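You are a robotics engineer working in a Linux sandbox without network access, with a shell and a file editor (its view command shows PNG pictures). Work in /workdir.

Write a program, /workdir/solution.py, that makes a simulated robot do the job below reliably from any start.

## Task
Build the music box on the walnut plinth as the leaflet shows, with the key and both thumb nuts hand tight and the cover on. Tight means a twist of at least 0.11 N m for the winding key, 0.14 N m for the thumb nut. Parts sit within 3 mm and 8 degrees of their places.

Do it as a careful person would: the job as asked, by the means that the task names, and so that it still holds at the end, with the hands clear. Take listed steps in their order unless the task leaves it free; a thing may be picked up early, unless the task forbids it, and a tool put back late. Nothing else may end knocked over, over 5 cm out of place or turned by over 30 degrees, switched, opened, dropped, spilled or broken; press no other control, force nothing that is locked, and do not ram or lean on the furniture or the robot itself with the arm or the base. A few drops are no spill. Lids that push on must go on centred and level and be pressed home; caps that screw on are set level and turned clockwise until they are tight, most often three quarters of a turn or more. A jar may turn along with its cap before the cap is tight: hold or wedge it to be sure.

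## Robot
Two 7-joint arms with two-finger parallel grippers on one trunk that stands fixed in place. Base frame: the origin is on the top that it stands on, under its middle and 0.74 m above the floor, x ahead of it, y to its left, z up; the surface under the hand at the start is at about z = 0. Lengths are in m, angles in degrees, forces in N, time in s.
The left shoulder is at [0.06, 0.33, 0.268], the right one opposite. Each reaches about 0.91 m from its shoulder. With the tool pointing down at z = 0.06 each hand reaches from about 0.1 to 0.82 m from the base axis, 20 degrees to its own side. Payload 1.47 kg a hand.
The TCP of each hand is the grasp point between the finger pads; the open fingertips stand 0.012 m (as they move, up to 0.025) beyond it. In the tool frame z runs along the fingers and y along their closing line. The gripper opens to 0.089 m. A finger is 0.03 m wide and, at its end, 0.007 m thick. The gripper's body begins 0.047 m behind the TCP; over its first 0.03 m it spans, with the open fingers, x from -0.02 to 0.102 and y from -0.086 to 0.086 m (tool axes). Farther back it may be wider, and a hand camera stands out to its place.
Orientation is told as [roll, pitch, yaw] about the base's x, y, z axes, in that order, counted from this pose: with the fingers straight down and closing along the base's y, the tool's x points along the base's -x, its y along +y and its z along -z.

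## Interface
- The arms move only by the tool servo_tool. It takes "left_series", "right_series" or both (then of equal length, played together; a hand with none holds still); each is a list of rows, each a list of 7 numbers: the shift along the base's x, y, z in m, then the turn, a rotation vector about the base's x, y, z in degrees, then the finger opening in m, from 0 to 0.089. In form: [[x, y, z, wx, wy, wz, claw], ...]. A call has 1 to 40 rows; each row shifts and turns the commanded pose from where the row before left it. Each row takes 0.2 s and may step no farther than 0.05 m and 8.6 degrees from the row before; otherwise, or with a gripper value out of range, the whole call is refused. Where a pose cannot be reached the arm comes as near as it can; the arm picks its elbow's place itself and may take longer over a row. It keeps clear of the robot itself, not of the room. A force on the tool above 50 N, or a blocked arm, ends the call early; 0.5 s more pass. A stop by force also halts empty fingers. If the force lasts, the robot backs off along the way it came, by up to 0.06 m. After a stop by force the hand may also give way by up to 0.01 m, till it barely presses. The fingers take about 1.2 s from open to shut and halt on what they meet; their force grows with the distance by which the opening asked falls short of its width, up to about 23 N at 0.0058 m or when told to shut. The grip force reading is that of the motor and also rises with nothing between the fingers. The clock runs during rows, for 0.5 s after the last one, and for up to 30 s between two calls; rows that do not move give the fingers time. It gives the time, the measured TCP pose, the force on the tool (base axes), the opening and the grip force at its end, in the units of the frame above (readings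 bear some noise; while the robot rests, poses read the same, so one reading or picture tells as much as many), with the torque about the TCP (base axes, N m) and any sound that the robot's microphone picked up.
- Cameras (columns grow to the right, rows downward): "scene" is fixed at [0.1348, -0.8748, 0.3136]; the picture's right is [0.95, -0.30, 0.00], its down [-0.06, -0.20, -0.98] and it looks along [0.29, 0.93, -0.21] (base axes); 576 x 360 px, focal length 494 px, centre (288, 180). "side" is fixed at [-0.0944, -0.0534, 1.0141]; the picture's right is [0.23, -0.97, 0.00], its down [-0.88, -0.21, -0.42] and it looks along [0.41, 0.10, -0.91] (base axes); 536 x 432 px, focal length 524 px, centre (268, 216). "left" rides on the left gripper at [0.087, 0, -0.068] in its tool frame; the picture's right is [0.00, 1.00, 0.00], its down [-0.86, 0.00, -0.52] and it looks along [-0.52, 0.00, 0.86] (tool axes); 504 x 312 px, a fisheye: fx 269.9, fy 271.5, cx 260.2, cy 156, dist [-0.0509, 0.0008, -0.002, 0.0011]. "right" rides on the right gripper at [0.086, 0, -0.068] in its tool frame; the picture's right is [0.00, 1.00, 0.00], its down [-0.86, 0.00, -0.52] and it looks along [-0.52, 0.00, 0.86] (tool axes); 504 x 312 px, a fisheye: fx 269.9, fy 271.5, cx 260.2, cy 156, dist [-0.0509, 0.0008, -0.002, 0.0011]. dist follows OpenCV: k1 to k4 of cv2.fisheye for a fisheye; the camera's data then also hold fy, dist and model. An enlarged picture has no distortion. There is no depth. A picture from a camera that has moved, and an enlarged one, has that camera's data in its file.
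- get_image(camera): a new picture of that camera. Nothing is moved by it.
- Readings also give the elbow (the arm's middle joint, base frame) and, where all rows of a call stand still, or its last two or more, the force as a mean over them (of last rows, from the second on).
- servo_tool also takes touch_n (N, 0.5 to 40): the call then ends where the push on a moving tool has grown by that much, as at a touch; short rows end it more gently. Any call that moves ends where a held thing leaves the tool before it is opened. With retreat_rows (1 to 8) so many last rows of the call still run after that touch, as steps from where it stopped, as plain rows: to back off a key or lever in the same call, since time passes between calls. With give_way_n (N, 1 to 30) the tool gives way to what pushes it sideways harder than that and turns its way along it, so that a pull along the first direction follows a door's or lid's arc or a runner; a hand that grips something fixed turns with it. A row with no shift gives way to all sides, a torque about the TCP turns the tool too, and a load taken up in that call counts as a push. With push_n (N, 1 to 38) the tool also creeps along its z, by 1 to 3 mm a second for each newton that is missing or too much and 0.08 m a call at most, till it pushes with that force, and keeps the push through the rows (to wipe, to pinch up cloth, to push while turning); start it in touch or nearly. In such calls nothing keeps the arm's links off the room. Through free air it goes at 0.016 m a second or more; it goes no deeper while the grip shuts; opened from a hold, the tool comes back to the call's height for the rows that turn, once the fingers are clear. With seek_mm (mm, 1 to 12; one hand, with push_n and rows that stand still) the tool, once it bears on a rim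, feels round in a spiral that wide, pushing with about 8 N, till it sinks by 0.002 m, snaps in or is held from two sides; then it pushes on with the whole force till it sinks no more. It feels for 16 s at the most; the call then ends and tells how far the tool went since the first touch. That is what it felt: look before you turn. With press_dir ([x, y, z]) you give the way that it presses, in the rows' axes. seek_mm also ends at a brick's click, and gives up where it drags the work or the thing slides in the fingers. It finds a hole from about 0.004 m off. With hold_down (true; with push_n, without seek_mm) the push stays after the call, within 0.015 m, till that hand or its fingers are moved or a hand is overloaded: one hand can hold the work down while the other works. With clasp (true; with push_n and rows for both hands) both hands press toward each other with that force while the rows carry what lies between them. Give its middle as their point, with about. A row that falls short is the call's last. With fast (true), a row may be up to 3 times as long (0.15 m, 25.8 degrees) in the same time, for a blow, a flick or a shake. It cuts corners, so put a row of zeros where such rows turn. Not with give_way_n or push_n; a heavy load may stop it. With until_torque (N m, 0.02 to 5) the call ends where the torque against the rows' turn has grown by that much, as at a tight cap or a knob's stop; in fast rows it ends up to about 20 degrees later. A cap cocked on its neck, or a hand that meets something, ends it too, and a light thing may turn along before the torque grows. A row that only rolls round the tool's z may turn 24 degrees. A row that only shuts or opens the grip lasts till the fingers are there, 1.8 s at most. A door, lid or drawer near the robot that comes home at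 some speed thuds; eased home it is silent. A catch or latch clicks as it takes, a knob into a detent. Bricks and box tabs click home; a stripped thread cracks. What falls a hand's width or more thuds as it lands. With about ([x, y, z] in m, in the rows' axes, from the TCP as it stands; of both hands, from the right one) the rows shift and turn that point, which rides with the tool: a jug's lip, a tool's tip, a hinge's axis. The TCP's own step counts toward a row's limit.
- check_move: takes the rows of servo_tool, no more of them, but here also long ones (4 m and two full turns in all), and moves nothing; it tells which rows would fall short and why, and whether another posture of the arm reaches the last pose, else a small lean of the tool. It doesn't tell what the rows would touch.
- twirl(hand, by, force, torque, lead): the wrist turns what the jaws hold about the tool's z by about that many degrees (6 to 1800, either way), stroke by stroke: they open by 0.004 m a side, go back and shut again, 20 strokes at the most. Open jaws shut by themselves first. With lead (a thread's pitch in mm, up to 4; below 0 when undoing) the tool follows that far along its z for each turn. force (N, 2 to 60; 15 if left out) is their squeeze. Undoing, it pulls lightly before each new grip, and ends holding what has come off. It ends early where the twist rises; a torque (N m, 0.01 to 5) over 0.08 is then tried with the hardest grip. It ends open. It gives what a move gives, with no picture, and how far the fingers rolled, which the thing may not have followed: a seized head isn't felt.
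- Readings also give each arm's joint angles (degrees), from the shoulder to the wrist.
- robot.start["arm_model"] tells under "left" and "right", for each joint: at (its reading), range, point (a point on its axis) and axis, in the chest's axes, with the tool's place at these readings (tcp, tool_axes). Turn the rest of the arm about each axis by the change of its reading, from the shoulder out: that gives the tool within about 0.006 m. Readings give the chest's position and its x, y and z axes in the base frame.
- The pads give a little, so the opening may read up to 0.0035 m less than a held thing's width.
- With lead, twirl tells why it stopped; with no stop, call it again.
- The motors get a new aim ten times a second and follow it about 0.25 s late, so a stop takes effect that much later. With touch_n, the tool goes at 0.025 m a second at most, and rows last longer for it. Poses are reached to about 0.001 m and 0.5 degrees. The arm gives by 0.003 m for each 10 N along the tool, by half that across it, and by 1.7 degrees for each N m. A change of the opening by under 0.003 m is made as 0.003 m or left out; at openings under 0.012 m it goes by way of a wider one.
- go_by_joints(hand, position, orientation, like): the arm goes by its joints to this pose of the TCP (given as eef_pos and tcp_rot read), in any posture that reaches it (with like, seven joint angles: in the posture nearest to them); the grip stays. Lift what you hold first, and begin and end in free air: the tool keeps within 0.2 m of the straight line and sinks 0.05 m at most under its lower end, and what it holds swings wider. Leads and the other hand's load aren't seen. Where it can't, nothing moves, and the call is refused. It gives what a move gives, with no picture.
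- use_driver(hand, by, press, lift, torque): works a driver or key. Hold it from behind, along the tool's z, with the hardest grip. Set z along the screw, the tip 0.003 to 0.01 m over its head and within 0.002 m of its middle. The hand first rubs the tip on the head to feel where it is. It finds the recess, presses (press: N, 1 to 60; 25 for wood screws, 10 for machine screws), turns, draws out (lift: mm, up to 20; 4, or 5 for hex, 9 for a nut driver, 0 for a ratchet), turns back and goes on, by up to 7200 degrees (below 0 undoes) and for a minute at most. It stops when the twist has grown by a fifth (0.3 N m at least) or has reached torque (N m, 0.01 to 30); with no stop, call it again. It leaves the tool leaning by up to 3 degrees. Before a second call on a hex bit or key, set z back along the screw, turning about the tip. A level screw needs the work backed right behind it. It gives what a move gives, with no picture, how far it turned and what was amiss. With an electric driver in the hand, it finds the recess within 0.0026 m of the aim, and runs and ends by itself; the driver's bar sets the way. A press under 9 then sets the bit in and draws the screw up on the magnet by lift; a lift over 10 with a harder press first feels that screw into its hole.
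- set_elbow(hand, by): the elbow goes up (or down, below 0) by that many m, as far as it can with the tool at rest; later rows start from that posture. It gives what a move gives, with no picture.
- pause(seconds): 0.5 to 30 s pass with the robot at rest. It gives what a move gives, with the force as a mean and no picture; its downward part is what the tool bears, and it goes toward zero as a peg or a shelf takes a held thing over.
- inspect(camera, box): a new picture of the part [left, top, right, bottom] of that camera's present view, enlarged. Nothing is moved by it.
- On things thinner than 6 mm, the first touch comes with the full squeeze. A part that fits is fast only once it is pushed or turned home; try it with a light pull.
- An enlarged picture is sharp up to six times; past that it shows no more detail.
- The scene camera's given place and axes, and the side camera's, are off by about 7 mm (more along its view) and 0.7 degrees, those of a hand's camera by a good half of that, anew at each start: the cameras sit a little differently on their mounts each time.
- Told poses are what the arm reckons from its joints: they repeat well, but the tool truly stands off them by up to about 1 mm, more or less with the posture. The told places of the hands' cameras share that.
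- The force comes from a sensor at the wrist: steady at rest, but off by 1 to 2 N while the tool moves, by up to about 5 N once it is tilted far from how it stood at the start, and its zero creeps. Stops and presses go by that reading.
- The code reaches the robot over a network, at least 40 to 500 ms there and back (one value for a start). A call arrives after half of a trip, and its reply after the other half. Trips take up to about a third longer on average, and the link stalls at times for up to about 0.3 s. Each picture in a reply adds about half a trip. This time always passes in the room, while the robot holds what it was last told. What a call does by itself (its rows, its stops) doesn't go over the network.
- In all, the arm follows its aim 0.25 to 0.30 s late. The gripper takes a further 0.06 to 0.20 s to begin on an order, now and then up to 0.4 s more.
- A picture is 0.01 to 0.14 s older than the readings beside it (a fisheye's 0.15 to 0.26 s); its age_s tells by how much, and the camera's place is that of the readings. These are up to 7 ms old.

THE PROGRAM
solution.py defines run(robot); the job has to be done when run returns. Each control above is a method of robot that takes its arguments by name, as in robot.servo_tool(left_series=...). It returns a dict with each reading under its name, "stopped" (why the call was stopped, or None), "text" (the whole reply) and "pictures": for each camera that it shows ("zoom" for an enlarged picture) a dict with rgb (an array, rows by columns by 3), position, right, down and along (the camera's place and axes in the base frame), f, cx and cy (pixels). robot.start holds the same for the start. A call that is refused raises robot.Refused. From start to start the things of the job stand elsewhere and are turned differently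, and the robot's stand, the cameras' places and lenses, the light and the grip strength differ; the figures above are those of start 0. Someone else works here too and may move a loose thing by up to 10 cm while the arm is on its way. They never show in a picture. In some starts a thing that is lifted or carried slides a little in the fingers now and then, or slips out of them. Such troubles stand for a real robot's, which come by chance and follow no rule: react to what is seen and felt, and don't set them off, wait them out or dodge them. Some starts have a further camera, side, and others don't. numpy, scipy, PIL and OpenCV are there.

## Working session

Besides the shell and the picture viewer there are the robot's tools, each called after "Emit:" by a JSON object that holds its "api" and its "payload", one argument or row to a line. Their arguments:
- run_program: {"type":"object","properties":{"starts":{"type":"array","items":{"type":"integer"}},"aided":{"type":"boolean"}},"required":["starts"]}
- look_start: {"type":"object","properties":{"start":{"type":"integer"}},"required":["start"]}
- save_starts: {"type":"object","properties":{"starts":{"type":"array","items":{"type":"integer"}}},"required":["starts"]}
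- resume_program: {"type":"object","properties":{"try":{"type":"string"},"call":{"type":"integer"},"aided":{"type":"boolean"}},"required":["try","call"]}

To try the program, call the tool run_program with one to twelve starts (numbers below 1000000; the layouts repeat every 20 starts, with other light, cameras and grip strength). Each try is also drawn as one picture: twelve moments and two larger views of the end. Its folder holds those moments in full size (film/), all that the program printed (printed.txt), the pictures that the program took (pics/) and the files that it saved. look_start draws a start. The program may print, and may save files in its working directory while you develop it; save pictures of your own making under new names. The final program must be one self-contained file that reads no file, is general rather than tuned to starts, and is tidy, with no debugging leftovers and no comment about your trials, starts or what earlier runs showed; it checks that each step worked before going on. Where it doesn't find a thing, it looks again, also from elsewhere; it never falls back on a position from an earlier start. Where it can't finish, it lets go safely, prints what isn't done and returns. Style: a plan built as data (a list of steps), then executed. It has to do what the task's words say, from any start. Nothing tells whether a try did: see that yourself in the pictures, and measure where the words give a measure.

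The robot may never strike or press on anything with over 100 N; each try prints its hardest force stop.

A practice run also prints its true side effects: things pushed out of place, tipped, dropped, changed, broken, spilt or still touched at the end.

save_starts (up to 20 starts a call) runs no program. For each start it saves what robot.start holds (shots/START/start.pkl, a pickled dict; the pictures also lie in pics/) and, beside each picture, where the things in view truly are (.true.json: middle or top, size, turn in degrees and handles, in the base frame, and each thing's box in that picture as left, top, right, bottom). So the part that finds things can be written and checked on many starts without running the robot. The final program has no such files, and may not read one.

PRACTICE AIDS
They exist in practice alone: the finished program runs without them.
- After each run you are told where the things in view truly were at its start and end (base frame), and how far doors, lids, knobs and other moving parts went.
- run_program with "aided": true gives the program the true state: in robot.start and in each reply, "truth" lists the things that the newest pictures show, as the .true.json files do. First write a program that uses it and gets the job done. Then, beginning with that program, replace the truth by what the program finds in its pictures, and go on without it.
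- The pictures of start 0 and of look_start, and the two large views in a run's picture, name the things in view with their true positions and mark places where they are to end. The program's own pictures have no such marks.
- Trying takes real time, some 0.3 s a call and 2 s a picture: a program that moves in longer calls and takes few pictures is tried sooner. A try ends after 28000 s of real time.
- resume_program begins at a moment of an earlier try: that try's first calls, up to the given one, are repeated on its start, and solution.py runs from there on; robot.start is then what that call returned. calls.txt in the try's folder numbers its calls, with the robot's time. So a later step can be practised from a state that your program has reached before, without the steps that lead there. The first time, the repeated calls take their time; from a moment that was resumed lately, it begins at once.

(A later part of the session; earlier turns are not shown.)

```bash
cd /workdir && cat src/a_base.py src/f_arm.py src/g_hand.py
```

```text
import contextlib
import functools
import heapq
import itertools
from dataclasses import dataclass

import cv2
import numpy as np
from scipy import linalg, ndimage
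from scipy.spatial.transform import Rotation

MM = 0.001
X, Y, Z = np.eye(3)


class Trouble(Exception):
    """A step did not work out."""


class NoWay(Trouble):
    """An arm cannot get where it should; it has not touched anything."""


# ---------------------------------------------------------------------------
# Poses: 4 x 4 matrices, lengths in m, angles in degrees
# ---------------------------------------------------------------------------

def pose(rotation=None, position=(0, 0, 0)):
    T = np.eye(4)
    if rotation is not None:
        T[:3, :3] = rotation
    T[:3, 3] = position
    return T


def shift(v):
    return pose(None, v)


def turn(rotvec, about=(0, 0, 0)):
    R = Rotation.from_rotvec(np.asarray(rotvec, float), degrees=True).as_matrix()
    return pose(R, about - R @ about)


def inverse(T):
    return np.linalg.inv(T)


def apply(T, points):
    return np.asarray(points) @ T[:3, :3].T + T[:3, 3]


def unit(v):
    return v / np.maximum(np.linalg.norm(v, axis=-1, keepdims=True), 1e-12)


def turn_between(A, B):
    """Rotation vector, in the base's axes, that takes the axes of A to those of B."""
    return Rotation.from_matrix(B[:3, :3] @ A[:3, :3].T).as_rotvec(degrees=True)


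def angle(u, v):
    return float(np.degrees(np.arccos(np.clip(unit(u) @ unit(v), -1, 1))))


def align(u, v, about=(0, 0, 0)):
    """The smallest turn that takes direction u to direction v."""
    axis = np.cross(u, v)
    if np.linalg.norm(axis) < 1e-9:
        axis = np.cross(u, (0.6, 0.8, 0.1))
    return turn(unit(axis) * angle(u, v), about)


def upright(T, about):
    """A pose turned about a point until its z axis points straight up or down."""
    return align(T[:3, 2], Z * np.sign(T[2, 2]), about) @ T


DOWN = pose(np.diag([-1.0, 1.0, -1.0]))


# ---------------------------------------------------------------------------
# Arm kinematics
# ---------------------------------------------------------------------------

# Rows of balls round the links of the upright left arm: link, from, to (from the shoulder), radius.
LINK_BALLS = [
    (0, (0, 0, -0.2), (0, 0, 0), 0.055),
    (1, (0, -0.08, 0), (0, -0.08, 0.12), 0.048),
    (1, (0, -0.03, 0.13), (0, 0, 0.19), 0.048),
    (2, (0.02, 0, 0.24), (0.0525, 0, 0.293), 0.052),
    (3, (0.0525, 0.085, 0.293), (-0.025, 0.085, 0.42), 0.046),
    (3, (-0.025, 0.03, 0.44), (-0.025, 0, 0.53), 0.046),
    (4, (-0.025, 0.05, 0.56), (-0.025, 0.06, 0.6355), 0.042),
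    (5, (-0.025, 0, 0.6355), (-0.101, 0, 0.62), 0.046),
    (5, (-0.101, 0, 0.67), (-0.101, 0, 0.72), 0.044),
]
# Balls round the gripper, in the tool frame: middle and radius.
GRIPPER_BALLS = [
    ((0, 0.02, -0.085), 0.042), ((0, -0.02, -0.085), 0.042), ((0, 0, -0.125), 0.048),
    ((-0.042, 0, -0.1), 0.026), ((0.087, 0, -0.072), 0.021), ((0.062, 0, -0.105), 0.018),
    ((0, 0.066, -0.055), 0.022), ((0, -0.066, -0.055), 0.022),
    ((0, 0.054, -0.01), 0.024), ((0, -0.054, -0.01), 0.024), ((0, 0, 0.005), 0.022),
]


class Chain:
    """One arm's joints as screw axes of its upright posture; works on many postures at once."""

    def __init__(self, model, chest, side):
        self.limits = np.array(model['range'], float)
        self.axes = unit(np.array(model['axis'], float)) @ chest[:3, :3].T
        self.points = apply(chest, model['point'])
        tool = chest @ pose(Rotation.from_matrix(np.array(model['tool_axes']).T).as_matrix(), model['tcp'])
        upright = self.links(-np.array([model['at']], float))[0]
        self.axes = np.einsum('kij,kj->ki', upright[:, :3, :3], self.axes)
        self.points = np.array([apply(T, p) for T, p in zip(upright, self.points)])
        self.tool = upright[6] @ tool
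        self.shoulder = self.points[1]
        balls = [(link, self.shoulder + np.multiply(p, (1, side, 1)), r) for link, a, b, r in LINK_BALLS
                 for p in np.linspace(a, b, 1 + int(np.ceil(np.linalg.norm(np.subtract(a, b)) / 0.05)))]
        balls += [(6, apply(self.tool, p), r) for p, r in GRIPPER_BALLS]
        self.ball_link, self.ball_middle, self.ball_radius = (np.array(c) for c in zip(*balls))

    def links(self, Q):
        steps = np.tile(np.eye(4), (len(Q), 7, 1, 1))
        turns = (np.radians(Q)[..., None] * self.axes).reshape(-1, 3)
        steps[..., :3, :3] = Rotation.from_rotvec(turns).as_matrix().reshape(-1, 7, 3, 3)
        steps[..., :3, 3] = self.points - np.einsum('nkij,kj->nki', steps[..., :3, :3], self.points)
        for k in range(1, 7):
            steps[:, k] = steps[:, k - 1] @ steps[:, k]
        return steps

    def tools(self, Q):
        return self.links(Q)[:, 6] @ self.tool

    def balls(self, Q):
        L = self.links(Q)[:, self.ball_link]
        return np.einsum('nbij,bj->nbi', L[..., :3, :3], self.ball_middle) + L[..., :3, 3]

    def solve(self, target, Q, swivel=None, rounds=40):
        """The postures in which the arm gets from Q to the target, or else those with the elbow's axis risen by swivel."""
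        Q, stride = np.array(Q, float), 4 if swivel is None else 30
        for _ in range(rounds):
            L = self.links(Q)
            T = L[:, 6] @ self.tool
            axes = np.einsum('nkij,kj->nki', L[..., :3, :3], self.axes)
            points = np.einsum('nkij,kj->nki', L[..., :3, :3], self.points) + L[..., :3, 3]
            J, error = np.zeros((len(Q), 7, 7)), np.zeros((len(Q), 7))
            J[..., :3] = np.cross(axes, T[:, None, :3, 3] - points)
            J[..., 3:6] = 0.3 * axes
            error[:, :3] = target[..., :3, 3] - T[:, :3, 3]
            error[:, 3:6] = 0.3 * Rotation.from_matrix(target[..., :3, :3] @ T[:, :3, :3].swapaxes(1, 2)).as_rotvec()
            miss = np.linalg.norm(error, axis=1)
            if swivel is not None:
                J[:, :3, 6] = 0.1 * np.cross(axes[:, :3], axes[:, 3:4])[..., 2]
                error[:, 6] = 0.1 * (swivel - axes[:, 3, 2])
            if np.abs(error).max() < 2e-5:
                break
            normal = J @ J.swapaxes(1, 2) + (2e-5 + 0.02 * miss ** 2)[:, None, None] * np.eye(7)
            step = np.degrees(np.linalg.solve(normal, J @ error[..., None])[..., 0])
            Q += step / np.maximum(1, np.abs(step).max(1, keepdims=True) / stride)
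        Q[:, 6] = (Q[:, 6] + 180) % 360 - 180
        return Q, (miss < 5e-4) & (self.slack(Q).min(1) > 1)

    def slack(self, Q):
        return np.minimum(Q - self.limits[:, 0], self.limits[:, 1] - Q)

    def postures(self, target):
        """A spread of postures, elbow in to elbow out, that reach the target."""
        wrist = target[:3, 3] - 0.2 * target[:3, 2] - self.shoulder
        heading = np.degrees(np.arctan2(wrist[1], wrist[0])) * self.axes[0, 2]
        swivel, swing, bend = (c.ravel() for c in np.meshgrid(np.linspace(-0.6, 0.6, 13), (-45, 0, 45), (-25, 25)))
        Q = np.array([(heading + s, b, -s, 130, 0, 50, 0) for s, b in zip(swing, bend)])
        roll = Rotation.from_matrix(target[:3, :3] @ self.tools(Q)[:, :3, :3].swapaxes(1, 2)).as_rotvec(degrees=True)
        Q[:, 6] = -roll[:, 2] * self.axes[6, 2]
        Q, good = self.solve(target, Q, swivel)
        repeated = np.triu(np.abs(Q[:, None] - Q).max(2) < 4, 1) & good[:, None]
        return Q[good & ~repeated.any(0)]


# ---------------------------------------------------------------------------
# The bench and the two hands
# ---------------------------------------------------------------------------

WIDE_OPEN = 0.089
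OVERHEAD = 0.105    # nothing that lies about is this tall
CROSSING_HEIGHTS = (0.045, 0.075, OVERHEAD, 0.14, 0.19, 0.26)
MARGIN = 0.012
BOUNDS = {'left': 0.468, 'right': 0.75}    # how far the room is taken to be free to each side; a wall may stand close on the left

PARKED = np.array([85.0, 9, -80, 60, 0, 120, 0])    # high up, with the shoulder turned out of the other arm's way
WAYPOINT_SPOTS, WAYPOINT_HEIGHTS = ((0.22, 0.06), (0.3, 0.2), (0.4, 0.02)), (0.17, 0.3, 0.45)


class Thing:
    """A thing on the table: its last pose, whether that still holds, where it was taken from and where it was sought in vain."""

    def __init__(self, name, kind):
        self.name, self.kind, self.shape = name, kind, kind.shape
        self.pose = self.origin = shift(0.3 * X)
        self.known, self.mounted, self.misses = False, kind is PLINTH, []

    @property
    def middle(self):
        return apply(self.pose, self.shape.middle)

    def likelihood(self, T):
        """Less than 1 where it was sought in vain, for a part on the table's far side, and for the leaflet facing away."""
        place = apply(T, self.shape.middle)
        usual = (0.6 - place[0]) / 0.1 if self.kind.grips else 2 * T[0, 1] if self.kind is LEAFLET else 1
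        return np.clip(usual, 0.3, 1) * 0.6 ** sum(np.linalg.norm(place - miss) < 0.012 for miss in self.misses)


class Bench:
    """The robot, its latest readings and what is known of the things on the table."""

    def __init__(self, robot):
        self.robot, self.readings = robot, robot.start
        self.things = {name: Thing(name, kind) for name, kind in KINDS.items()}
        self.plinth = self.things['plinth']
        self.hands = [Hand(self, 'left', 1), Hand(self, 'right', -1)]
        self.random = np.random.default_rng(0)

    def call(self, control, **arguments):
        try:
            reply = getattr(self.robot, control)(**arguments)
        except self.robot.Refused as refusal:
            raise NoWay(f'{control} was refused: {refusal}') from refusal
        if 'left_eef_pos' in reply:
            self.readings = reply
        return reply

    def standing(self, *but):
        """Shape and pose of each thing whose place is known and that no hand holds."""
        but += tuple(hand.held for hand in self.hands)
        return ROBOT_FEET + [(t.shape, t.pose) for t in self.things.values() if t.known and t not in but]

    def group(self, thing):
        """The things that move when this one does."""
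        if thing.mounted and thing.kind in (PLINTH, BEDPLATE):
            return [t for t in self.things.values() if t.mounted]
        return [thing]

    def place(self, thing, T):
        group = self.group(thing)
        if self.plinth in group:
            T = upright(T, apply(T, thing.shape.middle))
        moved = T @ inverse(thing.pose)
        for t in group:
            t.pose, t.known = moved @ t.pose, True

    def forget(self, thing):
        for t in self.group(thing):
            t.known = False

    def looks(self, thing):
        """What a thing looks like, the plinth with all that is on it, and the other things that may hide it."""
        if thing is not self.plinth:
            return thing.kind, self.standing(thing)
        group = self.group(thing)
        return Kind(joined([(t.shape, inverse(thing.pose) @ t.pose) for t in group])), self.standing(*group)


class Hand:
    def __init__(self, bench, name, side):
        self.bench, self.name, self.side = bench, name, side
        start = bench.readings
        self.chain = Chain(start['arm_model'][name], pose(np.array(start['chest axes']).T, start['chest position']), side)
        self.lens = lens = start['pictures'][name]
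        axes = Rotation.from_matrix(np.column_stack([lens[k] for k in ('right', 'down', 'along')])).as_matrix()
        self.camera, self.cast = inverse(self.pose) @ pose(axes, lens['position']), np.zeros(3)
        self.opening, self.held, self.hold, self.gripped, self.parked = WIDE_OPEN, None, None, 0.0, False
        self.failures, self.refusals = [], []    # poses that it did not get to, and moves that the arm refused
        self.bound = max(BOUNDS[name], self.outreach + 5 * MM)
        self.waypoints = np.vstack([self.chain.postures(shift((x, y * side, z)) @ DOWN)
                                    for x, y in WAYPOINT_SPOTS for z in WAYPOINT_HEIGHTS])

    def reading(self, what):
        return np.array(self.bench.readings[f'{self.name}_{what}'], float)

    @property
    def pose(self):
        axes = Rotation.from_euler('xyz', self.reading('tcp_rot'), degrees=True).as_matrix()
        return pose(axes @ DOWN[:3, :3], self.reading('eef_pos'))

    @property
    def joints(self):
        return self.reading('joint angles')

    @property
    def wound(self):
        """The angle of the last joint, counted clockwise as seen from behind the tool."""
        return self.joints[6] * np.sign(self.chain.axes[6] @ self.chain.tool[:3, 2])

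    @property
    def outreach(self):
        """How far the arm stands out to its own side."""
        return (self.side * self.chain.balls(self.joints[None])[0, :, 1] + self.chain.ball_radius).max()

    @property
    def width(self):
        return float(self.reading('grip_width'))

    @property
    def shape(self):
        return gripper_shape(round(self.width / MM))

    @property
    def other(self):
        return next(hand for hand in self.bench.hands if hand is not self)

    def move(self, control, **arguments):
        """Calls a control, watching over the load; tells why it was stopped, if it was."""
        stopped, self.parked = self.bench.call(control, **arguments)['stopped'], False
        if self.held and ('left the tool' in (stopped or '') or self.width < 0.4 * self.gripped):
            thing = self.release()
            thing.pose[2, 3], thing.known = 0, False
            raise Trouble(f'the {thing.name} slipped out of the fingers')
        return stopped

    def release(self):
        """Notes that the load is no longer held."""
        thing, self.held = self.held, None
        thing.pose = self.pose @ self.hold
        return thing

    # Moves by rows

    def play(self, rows, **options):
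        """Plays rows of shift and turn; tells why they were stopped, if they were."""
        rows = [[*map(float, row), self.opening] for row in rows]
        for first in range(0, len(rows), 40):
            stopped = self.move('servo_tool', **{f'{self.name}_series': rows[first:first + 40]}, **options)
            if stopped:
                return stopped
        return None

    def glide(self, target, pace=0.02, point=(0, 0, 0), **options):
        """Takes a point of the tool straight to its target, by at most pace (m) a row. The arm aims in whole mm."""
        swing = turn_between(self.pose, target)
        swing *= np.linalg.norm(swing) > 0.5
        turned = turn(swing, self.pose[:3, 3]) @ self.pose
        move = np.round((apply(target, point) - apply(turned, point)) / MM * 0.999) * MM
        count = int(np.ceil(max(np.linalg.norm(move) / pace, np.linalg.norm(swing) / 5)))
        rest = [np.zeros(6)] if np.linalg.norm(move) > 3 * MM else []
        return self.play([np.concatenate([move, swing]) / count] * count + rest, **options) if count else None

    def settle(self, target, point=(0, 0, 0)):
        """Corrects the pose as finely as the arm can."""
        for _ in range(2):
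            if np.abs(offset(self.pose, target, point) / (MM, MM, MM, 0.012, 0.012, 0.012)).max() > 0.6:
                self.glide(target, point=point)

    def roll(self, degrees, step=15, **options):
        """Turns the downward tool clockwise as seen from above."""
        count = int(np.ceil(abs(degrees) / step))
        return self.play([(0, 0, 0, 0, 0, -degrees / count)] * count, **options) if count else None

    def open_to(self, opening):
        if opening != self.opening:
            self.opening = float(np.clip(opening, 0, WIDE_OPEN))
            self.play([np.zeros(6)])

    def pause(self, seconds=0.5):
        self.move('pause', seconds=seconds)

    # Moves by joints

    def room(self, Q, whole=True, alone=False):
        """For each posture, how far the arm stays from all else. The gripper counts only if whole. Alone, the other arm counts as parked."""
        chain, other, bench = self.chain, self.other.chain, self.bench
        balls, radius, link = chain.balls(Q), chain.ball_radius, chain.ball_link
        x, y, z = balls.transpose(2, 0, 1)
        shunned = radius + 0.012 * (link == 0)
        own = np.linalg.norm(balls[:, :, None] - balls[:, None, link < 3], axis=-1) - shunned[link < 3]
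        others = other.balls((PARKED if alone else self.other.joints)[None])
        others = np.linalg.norm(balls[:, :, None] - others, axis=-1) - shunned
        waived = np.outer(link == 6, other.ball_link == 6) * (not whole)
        far = [np.hypot(x + 0.2 * z - 0.01, y) - 0.055, (others + waived).min(2), own.min(2) + (link < 5)]
        far += [hand.bound - hand.side * y for hand in bench.hands]
        near = [z] + [shape.hull.distance(apply(inverse(T), balls.reshape(-1, 3))).reshape(z.shape) for shape, T in bench.standing()]
        return (np.minimum(np.min(far, 0), np.min(near, 0) + (link == 6) * (not whole)) - radius)[:, link > 0].min(1)

    def load_clears(self, Q):
        """Whether the load, if there is one, stays well off the table and the things on it in all these postures."""
        if not self.held:
            return True
        load, standing = self.held.shape, self.bench.standing()
        return all(apply(T, load.corners)[:, 2].min() > MARGIN
                   and all(gap(load, T, shape, P, MARGIN) >= MARGIN for shape, P in standing)
                   for T in self.chain.tools(Q) @ self.hold)

    def postures(self, target, alone=False, onward=0 * Z):
        """The postures that reach a pose and leave room, also once shifted onward, and their costs, the best first."""
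        Q = self.chain.postures(target)
        if not len(Q):
            return Q, np.zeros(0)
        room, slack = self.room(Q, False, alone), self.chain.slack(Q)
        failures = sum(np.linalg.norm(offset(T, target, (0, 0, 0)) / (0.02, 0.02, 0.02, 0.3, 0.3, 0.3)) < 1 for T in self.failures)
        cost = ((np.maximum(0, 18 - slack) ** 2).sum(1) / 100 + (np.abs(Q[:, 2]) + np.abs(Q[:, 4])) / 120
                + np.maximum(0, 20 - Q[:, 5]).clip(0, 25) / 10 + 3 * failures + 0.3 * self.bench.random.random(len(Q)))
        if onward.any():
            beyond, reached = self.chain.solve(shift(onward) @ target, Q)
            room = np.minimum(room, self.room(beyond, False, alone)) * reached
            cost += np.maximum(0, np.abs(beyond - Q).max(1) / (250 * np.linalg.norm(onward)) - 1)
        cost += 60 * np.maximum(0, 0.05 - room)
        order = [k for k in np.argsort(cost) if room[k] > (4 + 3 * alone) * MM and slack[k].min() > 4 + alone]
        return Q[order], cost[order]

    def lowest(self, T):
        """How high the lowest point of the gripper and its load is at a pose."""
        points = [self.shape.corners] + ([apply(self.hold, self.held.shape.corners)] if self.held else [])
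        return apply(T, np.vstack(points))[:, 2].min()

    def raised(self, T, height):
        return shift(Z * max(0, height - self.lowest(T))) @ T

    def ways_up(self, T, Q, costs):
        """(cost, posture) that the arm can rise to from a pose in these postures. A load is best kept low."""
        ways = []
        for height in np.unique(np.maximum(self.lowest(T), CROSSING_HEIGHTS)):
            if not len(Q):
                break
            tightest = np.minimum(self.room(Q, False), 4 * MM) - 0.5 * MM
            Q, good = self.chain.solve(self.raised(T, height), Q)
            good &= self.room(Q, False) > tightest
            Q, costs, extra = Q[good], costs[good], 10 * abs(height - OVERHEAD * (not self.held))
            ways += [(cost + extra + 5 * (room < 3 * MM), q)
                     for cost, q, room in zip(costs, Q, self.room(Q)) if room > 3 * MM or height >= OVERHEAD]
        return ways

    def is_clear(self, first, last):
        """Whether the arm has room all the way from one posture to another, and has not refused such a move."""
        if any(np.abs(refused - (first, last)).max() < 15 for refused in self.refusals):
            return False
        path = np.linspace(first, last, 4 + int(np.abs(last - first).max() / 3))
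        room = self.room(path)
        return room[-1] > 3 * MM and room.min() > min(room[0] - MM, room[-1] - MM, MARGIN) and self.load_clears(path)

    def route(self, ends):
        """The posture to rise to and those to pass from there to one of the ends: a best-first search among the waypoints."""
        ups = self.ways_up(self.pose, self.joints[None], np.zeros(1))
        if not ups or not ends:
            return None
        vias = self.waypoints.copy()
        vias[:, 6] = (self.joints[6] + min(ends, key=lambda end: end[0])[1][6]) / 2
        vias = vias[self.room(vias) > MARGIN]
        vias = list(zip(5 * bool(self.held) * (self.chain.tools(vias)[:, 2, 3] - WAYPOINT_HEIGHTS[0]), vias))
        costs, Q = map(np.array, zip(*ends + vias + ups))
        legs = 0.5 + np.abs(Q[:, None] - Q).max(2) / 200 + costs
        ahead = legs[:, :len(ends)].min(1) * (np.arange(len(Q)) >= len(ends))
        queue, reached = sorted((costs[k] + ahead[k], [k]) for k in range(len(Q) - len(ups), len(Q))), set()
        while queue and len(reached) < 40:
            total, path = heapq.heappop(queue)
            here = path[-1]
            if here in reached or len(path) > 1 and not self.is_clear(*Q[path[-2:]]):
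                continue
            if here < len(ends):
                return Q[path]
            reached.add(here)
            halfway = self.room((Q[here] + Q[:-len(ups)]) / 2)
            for k in np.flatnonzero(halfway > min(self.room(Q[[here]])[0], 3 * MM) - MM):
                heapq.heappush(queue, (total - ahead[here] + legs[here, k] + ahead[k], path + [k]))
        return None

    def cross(self, ends):
        """Rises and crosses over by the joints to one of the ends, (cost, posture); tells whether it got there."""
        self.refusals = []
        for _ in range(3):
            if not self.ways_up(self.pose, self.joints[None], np.zeros(1)):
                self.work_free()
        for _ in range(9):
            postures = self.route(ends)
            if postures is None:
                break
            rise = np.diff(self.chain.tools(np.array([self.joints, postures[0]]))[:, 2, 3]).item()
            if rise > 2 * MM:
                self.expect_free(self.glide(shift(Z * rise) @ self.pose))
            if all(self.is_clear(self.joints, posture) and self.jump(posture) for posture in postures[1:]):
                return True
        return False

    def work_free(self):
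        """Moves a little up, and to the side that leaves the most room."""
        targets = np.array([shift(0.02 * np.array([x, y, 1])) @ self.pose for x in (-1, 0, 1) for y in (-1, 0, 1)])
        Q, reached = self.chain.solve(targets, np.tile(self.joints, (len(targets), 1)))
        self.glide(targets[np.argmax(reached + self.room(Q) + 3 * np.minimum(self.room(Q, False), 0.01))], 5 * MM, touch_n=10)

    def ends_over(self, target, least=0.0, onward=0):
        Q, costs = self.postures(target, onward=Z * least + onward)
        return self.ways_up(shift(Z * least) @ target, Q[:8], costs[:8])

    def travel(self, target, least=0.0, onward=0):
        """Arrives at or straight above the target, at least so far above, in a posture that can shift onward from it."""
        if not self.cross(self.ends_over(target, least, onward)):
            self.failures.append(target)
            raise NoWay(f'the {self.name} arm finds no free way')

    def jump(self, posture):
        """Goes to a posture by the joints; tells whether the arm agreed to."""
        T = self.chain.tools(posture[None])[0]
        angles = Rotation.from_matrix(T[:3, :3] @ DOWN[:3, :3]).as_euler('xyz', degrees=True)
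        try:
            self.expect_free(self.move('go_by_joints', hand=self.name, position=T[:3, 3].tolist(),
                                       orientation=angles.tolist(), like=posture.tolist()))
        except NoWay:
            self.refusals.append(np.array([self.joints, posture]))
            return False
        return True

    def expect_free(self, stopped):
        if 'blocked' in (stopped or '') and self.outreach > self.bound - 0.03:
            self.bound = min(self.bound, self.outreach) - MARGIN
        if stopped:
            raise Trouble(f'the {self.name} arm was stopped: {stopped}')

    def go(self, target, onward):
        self.travel(target, onward=onward)
        if np.linalg.norm(target[:3, 3] - self.pose[:3, 3]) > 2 * MM:
            self.expect_free(self.glide(target))

    def park(self):
        """Gets out of the other arm's way; a load is kept low."""
        for yaw in (-20, 40, -80) * (not self.parked):
            low = shift((0.36, 0.34 * self.side, 0.1)) @ turn(Z * yaw * self.side) @ DOWN
            self.parked = self.cross(self.ends_over(low) if self.held else [(0, PARKED)])
            if self.parked:
                return
            self.work_free()

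    # Pictures

    def look(self, point, radius):
        """An enlarged picture of what lies within a radius of a point."""
        self.pause()
        lens, (rows, columns) = self.lens, self.lens['rgb'].shape[:2]
        sight = apply(inverse(self.pose @ self.camera), point)
        angles = np.arctan2((np.hypot(*sight[:2]), radius * 2 ** 0.5), (sight[2], np.linalg.norm(sight)))
        reach, corner = lens['f'] * angles * (1 + lens['dist'][0] * angles ** 2)
        half = np.clip(corner / 2 ** 0.5, columns / 12, rows / 2)
        middle = np.clip((lens['cx'], lens['cy']) + reach * unit(sight[:2]), half, (columns - half, rows - half))
        reply = self.bench.call('inspect', camera=self.name, box=[*map(float, middle - half), *map(float, middle + half)])
        return View(reply['pictures']['zoom'], self.pose @ self.camera, self.cast, [(hand.shape, hand.pose) for hand in self.bench.hands])
```

```bash
cd /workdir && cat src/h_look.py src/i_grasp.py
```

```text
# ---------------------------------------------------------------------------
# Looking at things
# ---------------------------------------------------------------------------

SURE, FAINT = 0.4, 0.18    # scores of a match

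# The leans of the tool, the best first, with which its slanted camera looks straight down, aslant or from the side.
FROM_ABOVE, ASLANT, FROM_ASIDE = (30, 20, 10, 0), (12, 0, 22), (0, 20, -15)

# The points that the table is surveyed round: first its far side, where the tall leaflet stands, from high up.
FAR_SIDE = ((0.55, 0.12), (0.55, -0.12))
NEAR_SIDE = ((0.4, -0.13), (0.41, -0.38), (0.2, -0.38), (0.16, -0.13), (0.16, 0.13), (0.19, 0.33), (0.4, 0.33), (0.4, 0.1))


def cheapest(options, extra_cost, count=1, slack=0.0):
    """The best few of (cost, option), once a dear extra cost is added; it is only worked out where it can matter."""
    best = []
    for cost, option in sorted(options, key=lambda o: o[0]):
        if len(best) == count and cost + slack >= best[-1][0]:
            break
        cost += extra_cost(option)
        if cost < np.inf:
            best = sorted(best + [(cost, option)], key=lambda o: o[0])[:count]
    return best


def posture_cost(hand, T):
    Q, costs = hand.postures(T)
    return (costs + np.abs(Q - hand.joints).max(1) / 200).min() if len(Q) else np.inf


def by_nearness(bench, point):
    """The hands, the one that is handier for a point first."""
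    return sorted(bench.hands, key=lambda hand: np.linalg.norm(hand.chain.shoulder - point) + 0.15 * hand.parked)


def view_by(hand, point, radius, distance, leans, earlier):
    """Takes the hand's camera to a place unlike the earlier views' and looks at what lies round a point."""
    bench, options = hand.bench, []
    for yaw, lean in itertools.product(range(0, 360, 30), leans):
        T = turn(Z * yaw) @ turn(Y * lean) @ DOWN
        camera = T @ hand.camera
        back = -camera[:3, 2]
        T = shift(point + distance * back - camera[:3, 3]) @ T
        T = shift(back * (hand.raised(T, OVERHEAD + MM) - T)[2, 3] / back[2]) @ T
        alike = sum(max(0, 120 - np.linalg.norm(turn_between(camera, view.camera))) for view in earlier)
        sight = point + np.linspace(0.03, 0.15, 13)[:, None] * back
        hidden = any(shape.hull.distance(apply(inverse(P), sight)).min() < 0 for shape, P in bench.standing()
                     if np.linalg.norm(apply(P, shape.middle) - point) > 0.01)
        options.append((alike / 20 + 3 * hidden + (lean != leans[0]) + bench.random.random(), T))
    for _, T in cheapest(options, lambda T: posture_cost(hand, T), 4, 0.5):
        try:
            hand.travel(T)
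        except NoWay:
            continue
        hand.open_to(WIDE_OPEN)
        return hand.look(point, radius)
    raise NoWay(f'the {hand.name} camera cannot get a view')


def views_of(bench, point, radius, distance, leans, count):
    """Views of a point from several sides, taken by a free hand."""
    for hand in by_nearness(bench, point):
        if not hand.held:
            hand.other.park()
            views = []
            try:
                while len(views) < count:
                    views.append(view_by(hand, point, radius, distance, leans, views))
                return views
            except NoWay:
                continue
    raise NoWay('neither camera can get a view')


def overlook(bench, point, distance, leans, count):
    return views_of(bench, np.array([*point[:2], 0]), 0.56 * distance, distance, leans, count)


def view_of_fingers(hand):
    hand.open_to(WIDE_OPEN)
    view = hand.look(hand.pose[:3, 3], 0.08)
    view.blockers = []
    return view


def calibrate(hand):
    """Finds how the camera truly sits on the hand, and its colour cast, from how it sees the open fingers."""
    view = view_of_fingers(hand)
    seen = fit(OPEN_FINGERS, hand.pose, [view], (10, 7, 5, 3, 2, 1, 0.7, 0.5), stiffness(6, 1))
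    if edge_score(OPEN_FINGERS, seen, [view]) < SURE:
        return False
    grey = sample(view.smooth(3), view.project(apply(seen, OPEN_FINGERS.inner_points[0][1]))[0][None])[0]
    hand.camera, hand.cast = inverse(seen) @ view.camera, hand.cast + np.median(grey, 0) * (0, 1, 1)
    return True


def tune(hand, point):
    """Corrects the camera's place on the hand until its views of the things round a point, from far and near, agree."""
    bench, views = hand.bench, []
    hand.other.park()
    for radius, distance, leans in ((0.2, 0.36, FROM_ABOVE), (0.1, 0.22, FROM_ASIDE)) * 3:
        views.append(view_by(hand, point, radius, distance, leans, views))
    sights = [(OPEN_FINGERS, hand.pose, stiffness(1e-3, 1e-3), [view_of_fingers(hand)] * 10)]
    for thing in bench.things.values():
        others = bench.standing(thing)
        if thing.known and thing.kind not in (LEAFLET, COVER) and in_sight(thing.shape, thing.pose, views, others) > 1:
            score, T = refined(thing.kind, [thing.pose], views, others)[0]
            sights += [(thing.shape, T, leeway(thing.kind), views)] * bool(score > FAINT)
    moved = fit_camera(sights, bench.standing())
    if len(sights) < 3 or np.linalg.norm(turn_between(np.eye(4), moved)) > 2.5:
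        return False
    hand.camera = hand.camera @ moved
    return True


def still_there(bench, thing, views):
    """False if the views should show a thing at its place and do not. Where they show it well, its pose is corrected."""
    kind, others = bench.looks(thing)
    if in_sight(kind.shape, thing.pose, views, others) < 0.9:
        return True
    score, T = refined(kind, [thing.pose], views, others)[0]
    if score > SURE and not thing.mounted:
        bench.place(thing, T)
    return score > thing.kind.plain


def take_stock(bench, views, names=KINDS):
    """Searches the views for the things whose places are unknown or doubtful."""
    chart, held = functools.cache(lambda grain: Chart(views, grain)), [hand.held for hand in bench.hands]
    things = [t for t in map(bench.things.get, names) if t not in held and (t is bench.plinth or not t.mounted)]
    sought = [(t, t.known) for t in things if not (t.known and still_there(bench, t, views))]
    for thing, was_known in sought:
        bench.forget(thing)
        kind, others = bench.looks(thing)
        options = [(FAINT, None)]
        if was_known:
            options = [(max(thing.kind.plain, refined(kind, [thing.pose], views, others)[0][0] + 0.1), thing.pose)]
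        guesses = chart(kind.shape.grain).guesses(kind, 8, thing.likelihood)
        for _, T in refined(kind, guesses, views, others)[:3]:
            score, T = turned_right(kind, T, views, others)
            if not was_known or np.linalg.norm(apply(T, thing.shape.middle) - thing.middle) < 0.16:
                options.append((score * thing.likelihood(T), T))
        T = max(options, key=lambda option: option[0])[1]
        if T is not None:
            bench.place(thing, T)


def survey(bench):
    """Looks over the whole table."""
    views = []
    for spots, distance, names in ((FAR_SIDE, 0.5, ['leaflet']), (NEAR_SIDE, 0.36, KINDS)):
        for spot in spots:
            with contextlib.suppress(NoWay):
                views += overlook(bench, spot + bench.random.uniform(-0.015, 0.015, 2), distance, FROM_ABOVE, 1)
        if not views:
            raise NoWay('neither camera can look over the table')
        take_stock(bench, views, names)


def look_round(bench, thing):
    """Looks over the place where a thing was last, and its neighbours."""
    take_stock(bench, overlook(bench, thing.middle, 0.36, ASLANT, 2))


def study(bench, thing):
    """Measures a thing's pose from close by; tells whether it is there."""
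    kind, others = bench.looks(thing)
    radius = thing.shape.radius + 0.02
    views = views_of(bench, thing.middle, radius, 0.16 + 0.7 * radius, FROM_ASIDE, 2)
    T = refined(kind, [thing.pose] + Chart(views).guesses(kind, 3, thing.likelihood), views, others)[0][1]
    score, T = turned_right(kind, T, views, others)
    if score < thing.kind.plain:
        thing.misses.append(thing.middle)
        return False
    bench.place(thing, T)
    return True


def locate(bench, thing):
    """Measures a thing's pose, searching ever more widely if it is not where it was."""
    for searches in range(5):
        if thing.known and study(bench, thing):
            return
        bench.forget(thing)
        if searches < 2:
            look_round(bench, thing)
        elif searches < 4:
            survey(bench)
    raise Trouble(f'the {thing.name} is not found')


def track(hand, thing, radius, prior):
    """Corrects a thing's pose from one more view; tells whether it is there."""
    bench, view = hand.bench, hand.look(thing.middle, radius)
    load = [(hand.held.shape, hand.pose @ hand.hold)] if hand.held else []
    T = fit(thing.shape, thing.pose, [view], (3, 2, 1, 0.7), prior, bench.standing(thing) + load)
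    kind, others = bench.looks(thing)
    if edge_score(kind.shape, T, [view], others + load) < thing.kind.plain:
        return False
    bench.place(thing, T)
    return True


def look_at_load(hand):
    """Measures how the held thing sits in the fingers, where it may have slid or swung, or spun on its round knob."""
    shape = hand.held.shape
    view = hand.look(apply(hand.pose @ hand.hold, shape.middle), shape.radius + 0.01)
    tool = hand.pose
    prior, pads = stiffness((1, 0.15, 1.5), (0.5, 4, 0.5), tool[:3, :3]), Z * (fingertip(hand.width / MM) - 5) * MM
    slips = [shift(Z * slide * MM) @ turn(Y * swing, pads) @ hand.hold for slide in (0, 3, 6) for swing in (0, 5, -5, 12, -12)]
    if hand.held.kind is COVER:
        slips += [slip @ turn(Z * spin) for slip in slips[:6:5] for spin in (4, -4, 8, -8, 12, -12, 16, -16, 21, -21)]
    options = []
    for k, slip in enumerate(slips):
        T = fit(shape, tool @ slip, [view], (3, 2, 1, 0.7), prior)
        options.append((edge_score(shape, T, [view]) - 0.03 * bool(k), T))
    score, T = max(options, key=lambda option: option[0])
    if score < hand.held.kind.plain:
        raise Trouble(f'the {hand.held.name} is not seen in the fingers')
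    hand.hold = inverse(tool) @ T


# ---------------------------------------------------------------------------
# Choosing grasps
# ---------------------------------------------------------------------------

STAND_OFF = 0.09    # how far back each hand is before and after a part passes between them


@dataclass
class Grasp:
    """The tool's pose in a part's frame, how wide the fingers are shut on it and open round it (m), and the pads' pose."""
    tool: np.ndarray
    width: float
    opening: float
    pads: np.ndarray

    def turned(self, twin):
        return Grasp(twin @ self.tool, self.width, self.opening, twin @ self.pads)

    def squeezed(self, hold):
        """A part's pose in the tool once the pads have squared and centred it."""
        pads = hold @ self.pads
        return shift(Y * -pads[1, 3]) @ align(pads[:3, 1], Y, pads[:3, 3]) @ hold


@functools.lru_cache(None)
def clears_itself(kind, width, tool):
    return gap(gripper_shape(round(width) + 2), np.reshape(tool, (4, 4)), kind.shape, np.eye(4), 2 * MM) > 0.3 * MM


def grasps(kind, grips, poses):
    """(cost, grasp) that come from above at each of the poses and keep the fingertips off what the part rests on."""
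    ups = np.array([T[2, :3] for T in poses])
    flips = (1,) if kind.folds == ROUND and kind.axis is Z else (1, -1)
    for grip, flip, lean in itertools.product(grips, flips, np.arange(-180, 180, 7.5)):
        across, at = flip * grip.across, np.multiply(grip.at, MM)
        along = np.sin(np.radians(lean)) * np.cross(across, -Z) - np.cos(np.radians(lean)) * Z
        tilts = np.degrees(np.arccos(np.clip(-ups @ along, -1, 1)))
        if tilts.max() > 48 or np.abs(ups @ across).max() > 0.45:
            continue
        axes = np.column_stack([np.cross(across, along), across, along])
        for aside in grip.asides:
            corners = np.array([(s * 14.5 - aside, t * grip.width / 2, 0) for s in (1, -1) for t in (1, -1)]) * MM @ axes.T + at
            heights = (corners @ ups.T).min(0) - (kind.shape.corners @ ups.T).min(0)
            deepest = min(grip.depth, ((heights / MM - 0.7) / (-ups @ along)).min())
            for depth in {deepest, max(1.5, deepest - 3)} if deepest >= 1.5 else ():
                tool = pose(axes, at) @ shift(np.array([-aside, 0, depth - fingertip(grip.width)]) * MM)
                askew, shallow = abs((lean + 45) % 90 - 45), 3 * (1 - depth / grip.depth) + 0.7 * (deepest - depth)
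                cost = tilts.sum() / 30 + (tilts.max() / 30) ** 2 + askew / 20 + abs(aside) / 4 + shallow + grip.cost
                yield cost, Grasp(tool, grip.width * MM, (grip.width + 10) * MM, pose(axes, at))


def gripper_cost(hand, thing, at, grasp, meeting=False):
    """The cost of the gripper's coming down on a part at a pose, and of its closing there, among the other things."""
    if not hand.held and not clears_itself(thing.kind, grasp.width / MM, tuple(grasp.tool.round(4).flat)):
        return np.inf
    T, others = at @ grasp.tool, hand.bench.standing(thing)
    stages = [(grasp.width, 0.001)] + [(grasp.opening, rise) for rise in (0.001, 0.012, 0.025, 0.045, 0.07)]
    room = 0.003
    for opening, rise in stages:
        shape, P = gripper_shape(round(opening / MM)), shift(Z * rise) @ T
        if apply(P, shape.corners)[:, 2].min() < -2 * MM:
            return np.inf
        for other, Q in others:
            room = gap(shape, P, other, Q, room)
            if room < -0.5 * MM:
                return np.inf
    costs = hand.postures(T, alone=True, onward=-STAND_OFF * T[:3, 2] if meeting else 0.05 * Z)[1]
    return costs[0] + np.interp(room / MM, (-0.5, 1.2, 3), (7, 0.9, 0)) if len(costs) else np.inf


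@dataclass
class Hold:
    """A hand with its grasp on a part at a pose."""
    hand: Hand
    grasp: Grasp
    at: np.ndarray

    @property
    def tool(self):
        return self.at @ self.grasp.tool


def best_hold(hand, thing, grasp, poses):
    """The cost and the hold at the best of these poses."""
    tilts = [angle((at @ grasp.tool)[:3, 2], -Z) for at in poses]
    options = [((tilt - min(tilts)) / 10, at) for tilt, at in zip(tilts, poses) if tilt < 60]
    for cost, at in cheapest(options, lambda at: gripper_cost(hand, thing, at, grasp), slack=0.5):
        return cost, Hold(hand, grasp, at)
    return np.inf, None


def plan_carry(hand, thing, goals):
    """The cost and the holds at both ends of the best way to carry a part to one of its goals in one hand."""
    placings = {}

    def placing(grasp):
        key = grasp.tool.round(5).tobytes()
        if key not in placings:
            placings[key] = best_hold(hand, thing, grasp, goals)
        return placings[key]

    def cost_of(hold):
        cost = gripper_cost(hand, thing, hold.at, hold.grasp)
        return cost if cost == np.inf else cost + placing(hold.grasp)[0]

    options = [(cost, Hold(hand, grasp, start)) for start in present_poses(thing)
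               for cost, grasp in grasps(thing.kind, thing.kind.grips, (start, goals[0]))]
    for cost, hold in cheapest(options, cost_of, slack=0.5):
        return cost, [hold, placing(hold.grasp)[1]]
    return np.inf, None


def meeting_cost(shape, giver, taker, camera):
    """The cost of two grasps on one part at once, and of what the giver hides from the taker's camera."""
    if angle(giver.tool[:3, 2], taker.tool[:3, 2]) < 70:
        return np.inf
    room = min(gap(gripper_shape(round(a / MM)), giver.tool, gripper_shape(round(b / MM)), taker.tool @ shift(Z * -back), 4 * MM)
               for a, b, back in ((giver.width, taker.opening, 0), (giver.width, taker.opening, 0.02), (giver.opening, taker.width, 0)))
    eye, back = (taker.tool @ shift(Z * -0.015) @ camera)[:3, 3], inverse(giver.tool)
    hidden = gripper_shape(round(giver.width / MM)).opaque.hides(apply(back, shape.points[shape.visible(eye)]), apply(back, eye))
    return 4 - room / MM + 10 * hidden.mean() ** 2 if room > MM else np.inf


def meeting_place(hand, thing, giver, taker):
    """The cost and the part's pose where it is best handed over, each hand coming from its own side."""
    a, b = giver.tool[:3, 2], taker.tool[:3, 2]
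    between = unit(a - b)
    down = unit(a + b + 0.01 * giver.tool[:3, 0])
    axes = pose(np.column_stack([np.cross(between, down) * hand.side, -between * hand.side, -down]))
    options = [(height * 10 + abs(yaw) / 40, shift((x, 0, height)) @ turn(Z * yaw) @ inverse(axes))
               for x in (0.3, 0.38) for height in (0.12, 0.16, 0.22) for yaw in (0, 25, -25)]
    sides = ((hand, giver), (hand.other, taker))
    best = cheapest(options, lambda T: sum(gripper_cost(who, thing, T, grasp, True) for who, grasp in sides), slack=0.5)
    return best[0] if best else (np.inf, None)


def plan_handover(hand, thing, goals):
    """The cost and the holds of the best way to take a part in one hand and mount it with the other."""
    kind, firsts, lasts = thing.kind, [], []
    for grip in kind.grips:
        holds = [(cost, Hold(hand, grasp, at)) for at in present_poses(thing) for cost, grasp in grasps(kind, [grip], [at])]
        firsts += cheapest(holds, lambda hold: gripper_cost(hand, thing, hold.at, hold.grasp), 12)
        lasts += cheapest(grasps(kind, [grip], goals[:1]), lambda grasp: best_hold(hand.other, thing, grasp, goals)[0], 4)
    options = [(a + b, (first, last.turned(twin), twin))
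               for a, first in firsts for b, last in lasts for twin in kind.twins[::max(1, kind.folds // 8)]]
    plans = [(np.inf, None)]
    for cost, (first, last, twin) in cheapest(options, lambda o: meeting_cost(thing.shape, o[0].grasp, o[1], hand.other.camera), 4, 1):
        more, place = meeting_place(hand, thing, first.grasp, last)
        final = best_hold(hand.other, thing, last, [goal @ inverse(twin) for goal in goals])[1]
        plans.append((cost + more, [first, Hold(hand, first.grasp, place), Hold(hand.other, last, place), final]))
    return min(plans, key=lambda plan: plan[0])


def present_poses(thing):
    """The poses that a thing may be said to have; one of a round thing's has its y axis level."""
    kind, up = thing.kind, thing.pose[2, :3]
    if kind.folds != ROUND:
        return [thing.pose]
    spin = np.degrees(np.arctan2(-up[1], up @ np.cross(kind.axis, Y)))
    return [thing.pose @ turn(kind.axis * spin) @ twin for twin in kind.twins]


def spare_poses(hand, thing, rests):
    """Poses in which a thing rests on a bare stretch of the table, if possible one that both hands reach well."""
    spots = np.array([(x, y * hand.side, 0) for x in np.arange(0.13, 0.48, 0.01) for y in np.arange(-0.2, 0.42, 0.01)])
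    standing = hand.bench.standing(thing)
    clear = [shape.hull.distance(apply(inverse(T), spots + 0.005 * Z)) for shape, T in standing]
    clear.append(np.linalg.norm((spots - hand.chain.shoulder)[:, :2], axis=1) - 0.18)
    room = np.minimum(np.min(clear, 0), thing.shape.radius + 0.03)
    handy = np.array([0.3, 0.1 * hand.side, 0]) + hand.bench.random.uniform(-0.1, 0.1, 3)
    poses = [T @ shift(apply(rest, thing.shape.middle) * (-1, -1, 0)) @ rest for rest in rests for T in turns(Z, 12)]
    for spot in spots[np.argsort(0.1 * np.linalg.norm(spots - handy, axis=1) - room)[:40:4]]:
        free = [shift(spot) @ P for P in poses if all(gap(thing.shape, shift(spot) @ P, *other, 5 * MM) > 4 * MM for other in standing)]
        if free:
            return free
    return [thing.origin]


def plan_fetch(bench, thing, goals):
    """The holds of the best way to bring a part to a goal: in one hand, else from hand to hand."""
    plans = [(np.inf, None)]
    for (planner, extra), hand in itertools.product(((plan_carry, 0), (plan_handover, 3)), by_nearness(bench, thing.middle)):
        cost, holds = planner(hand, thing, goals)
        plans.append((cost + extra + bench.random.random(), holds))
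        if min(cost for cost, _ in plans) < 7 + extra:
            break
    return min(plans, key=lambda plan: plan[0])[1]


def plan_shift(bench, thing):
    """The holds of a way to move a part to a bare place, from where it is easier to take."""
    for rest in thing.kind.all_rests:
        plans = [plan_carry(hand, thing, spare_poses(hand, thing, [rest])) for hand in bench.hands]
        holds = min(plans, key=lambda plan: plan[0] + bench.random.random())[1]
        if holds:
            return holds
    raise Trouble(f'neither hand can take the {thing.name}')


def plan_upright(bench, thing):
    """The best hold on a mounted part along its axis."""
    straight = [grasp for cost, grasp in grasps(thing.kind, thing.kind.grips[:1], [UPRIGHT]) if cost < 0.1]
    options = [(2 * rank, Hold(hand, grasp, at)) for rank, hand in enumerate(by_nearness(bench, thing.middle))
               for at in present_poses(thing) for grasp in straight]
    for _, hold in cheapest(options, lambda hold: gripper_cost(hold.hand, thing, hold.at, hold.grasp), slack=0.5):
        return hold
    raise Trouble(f'neither hand can get at the {thing.name}')
```

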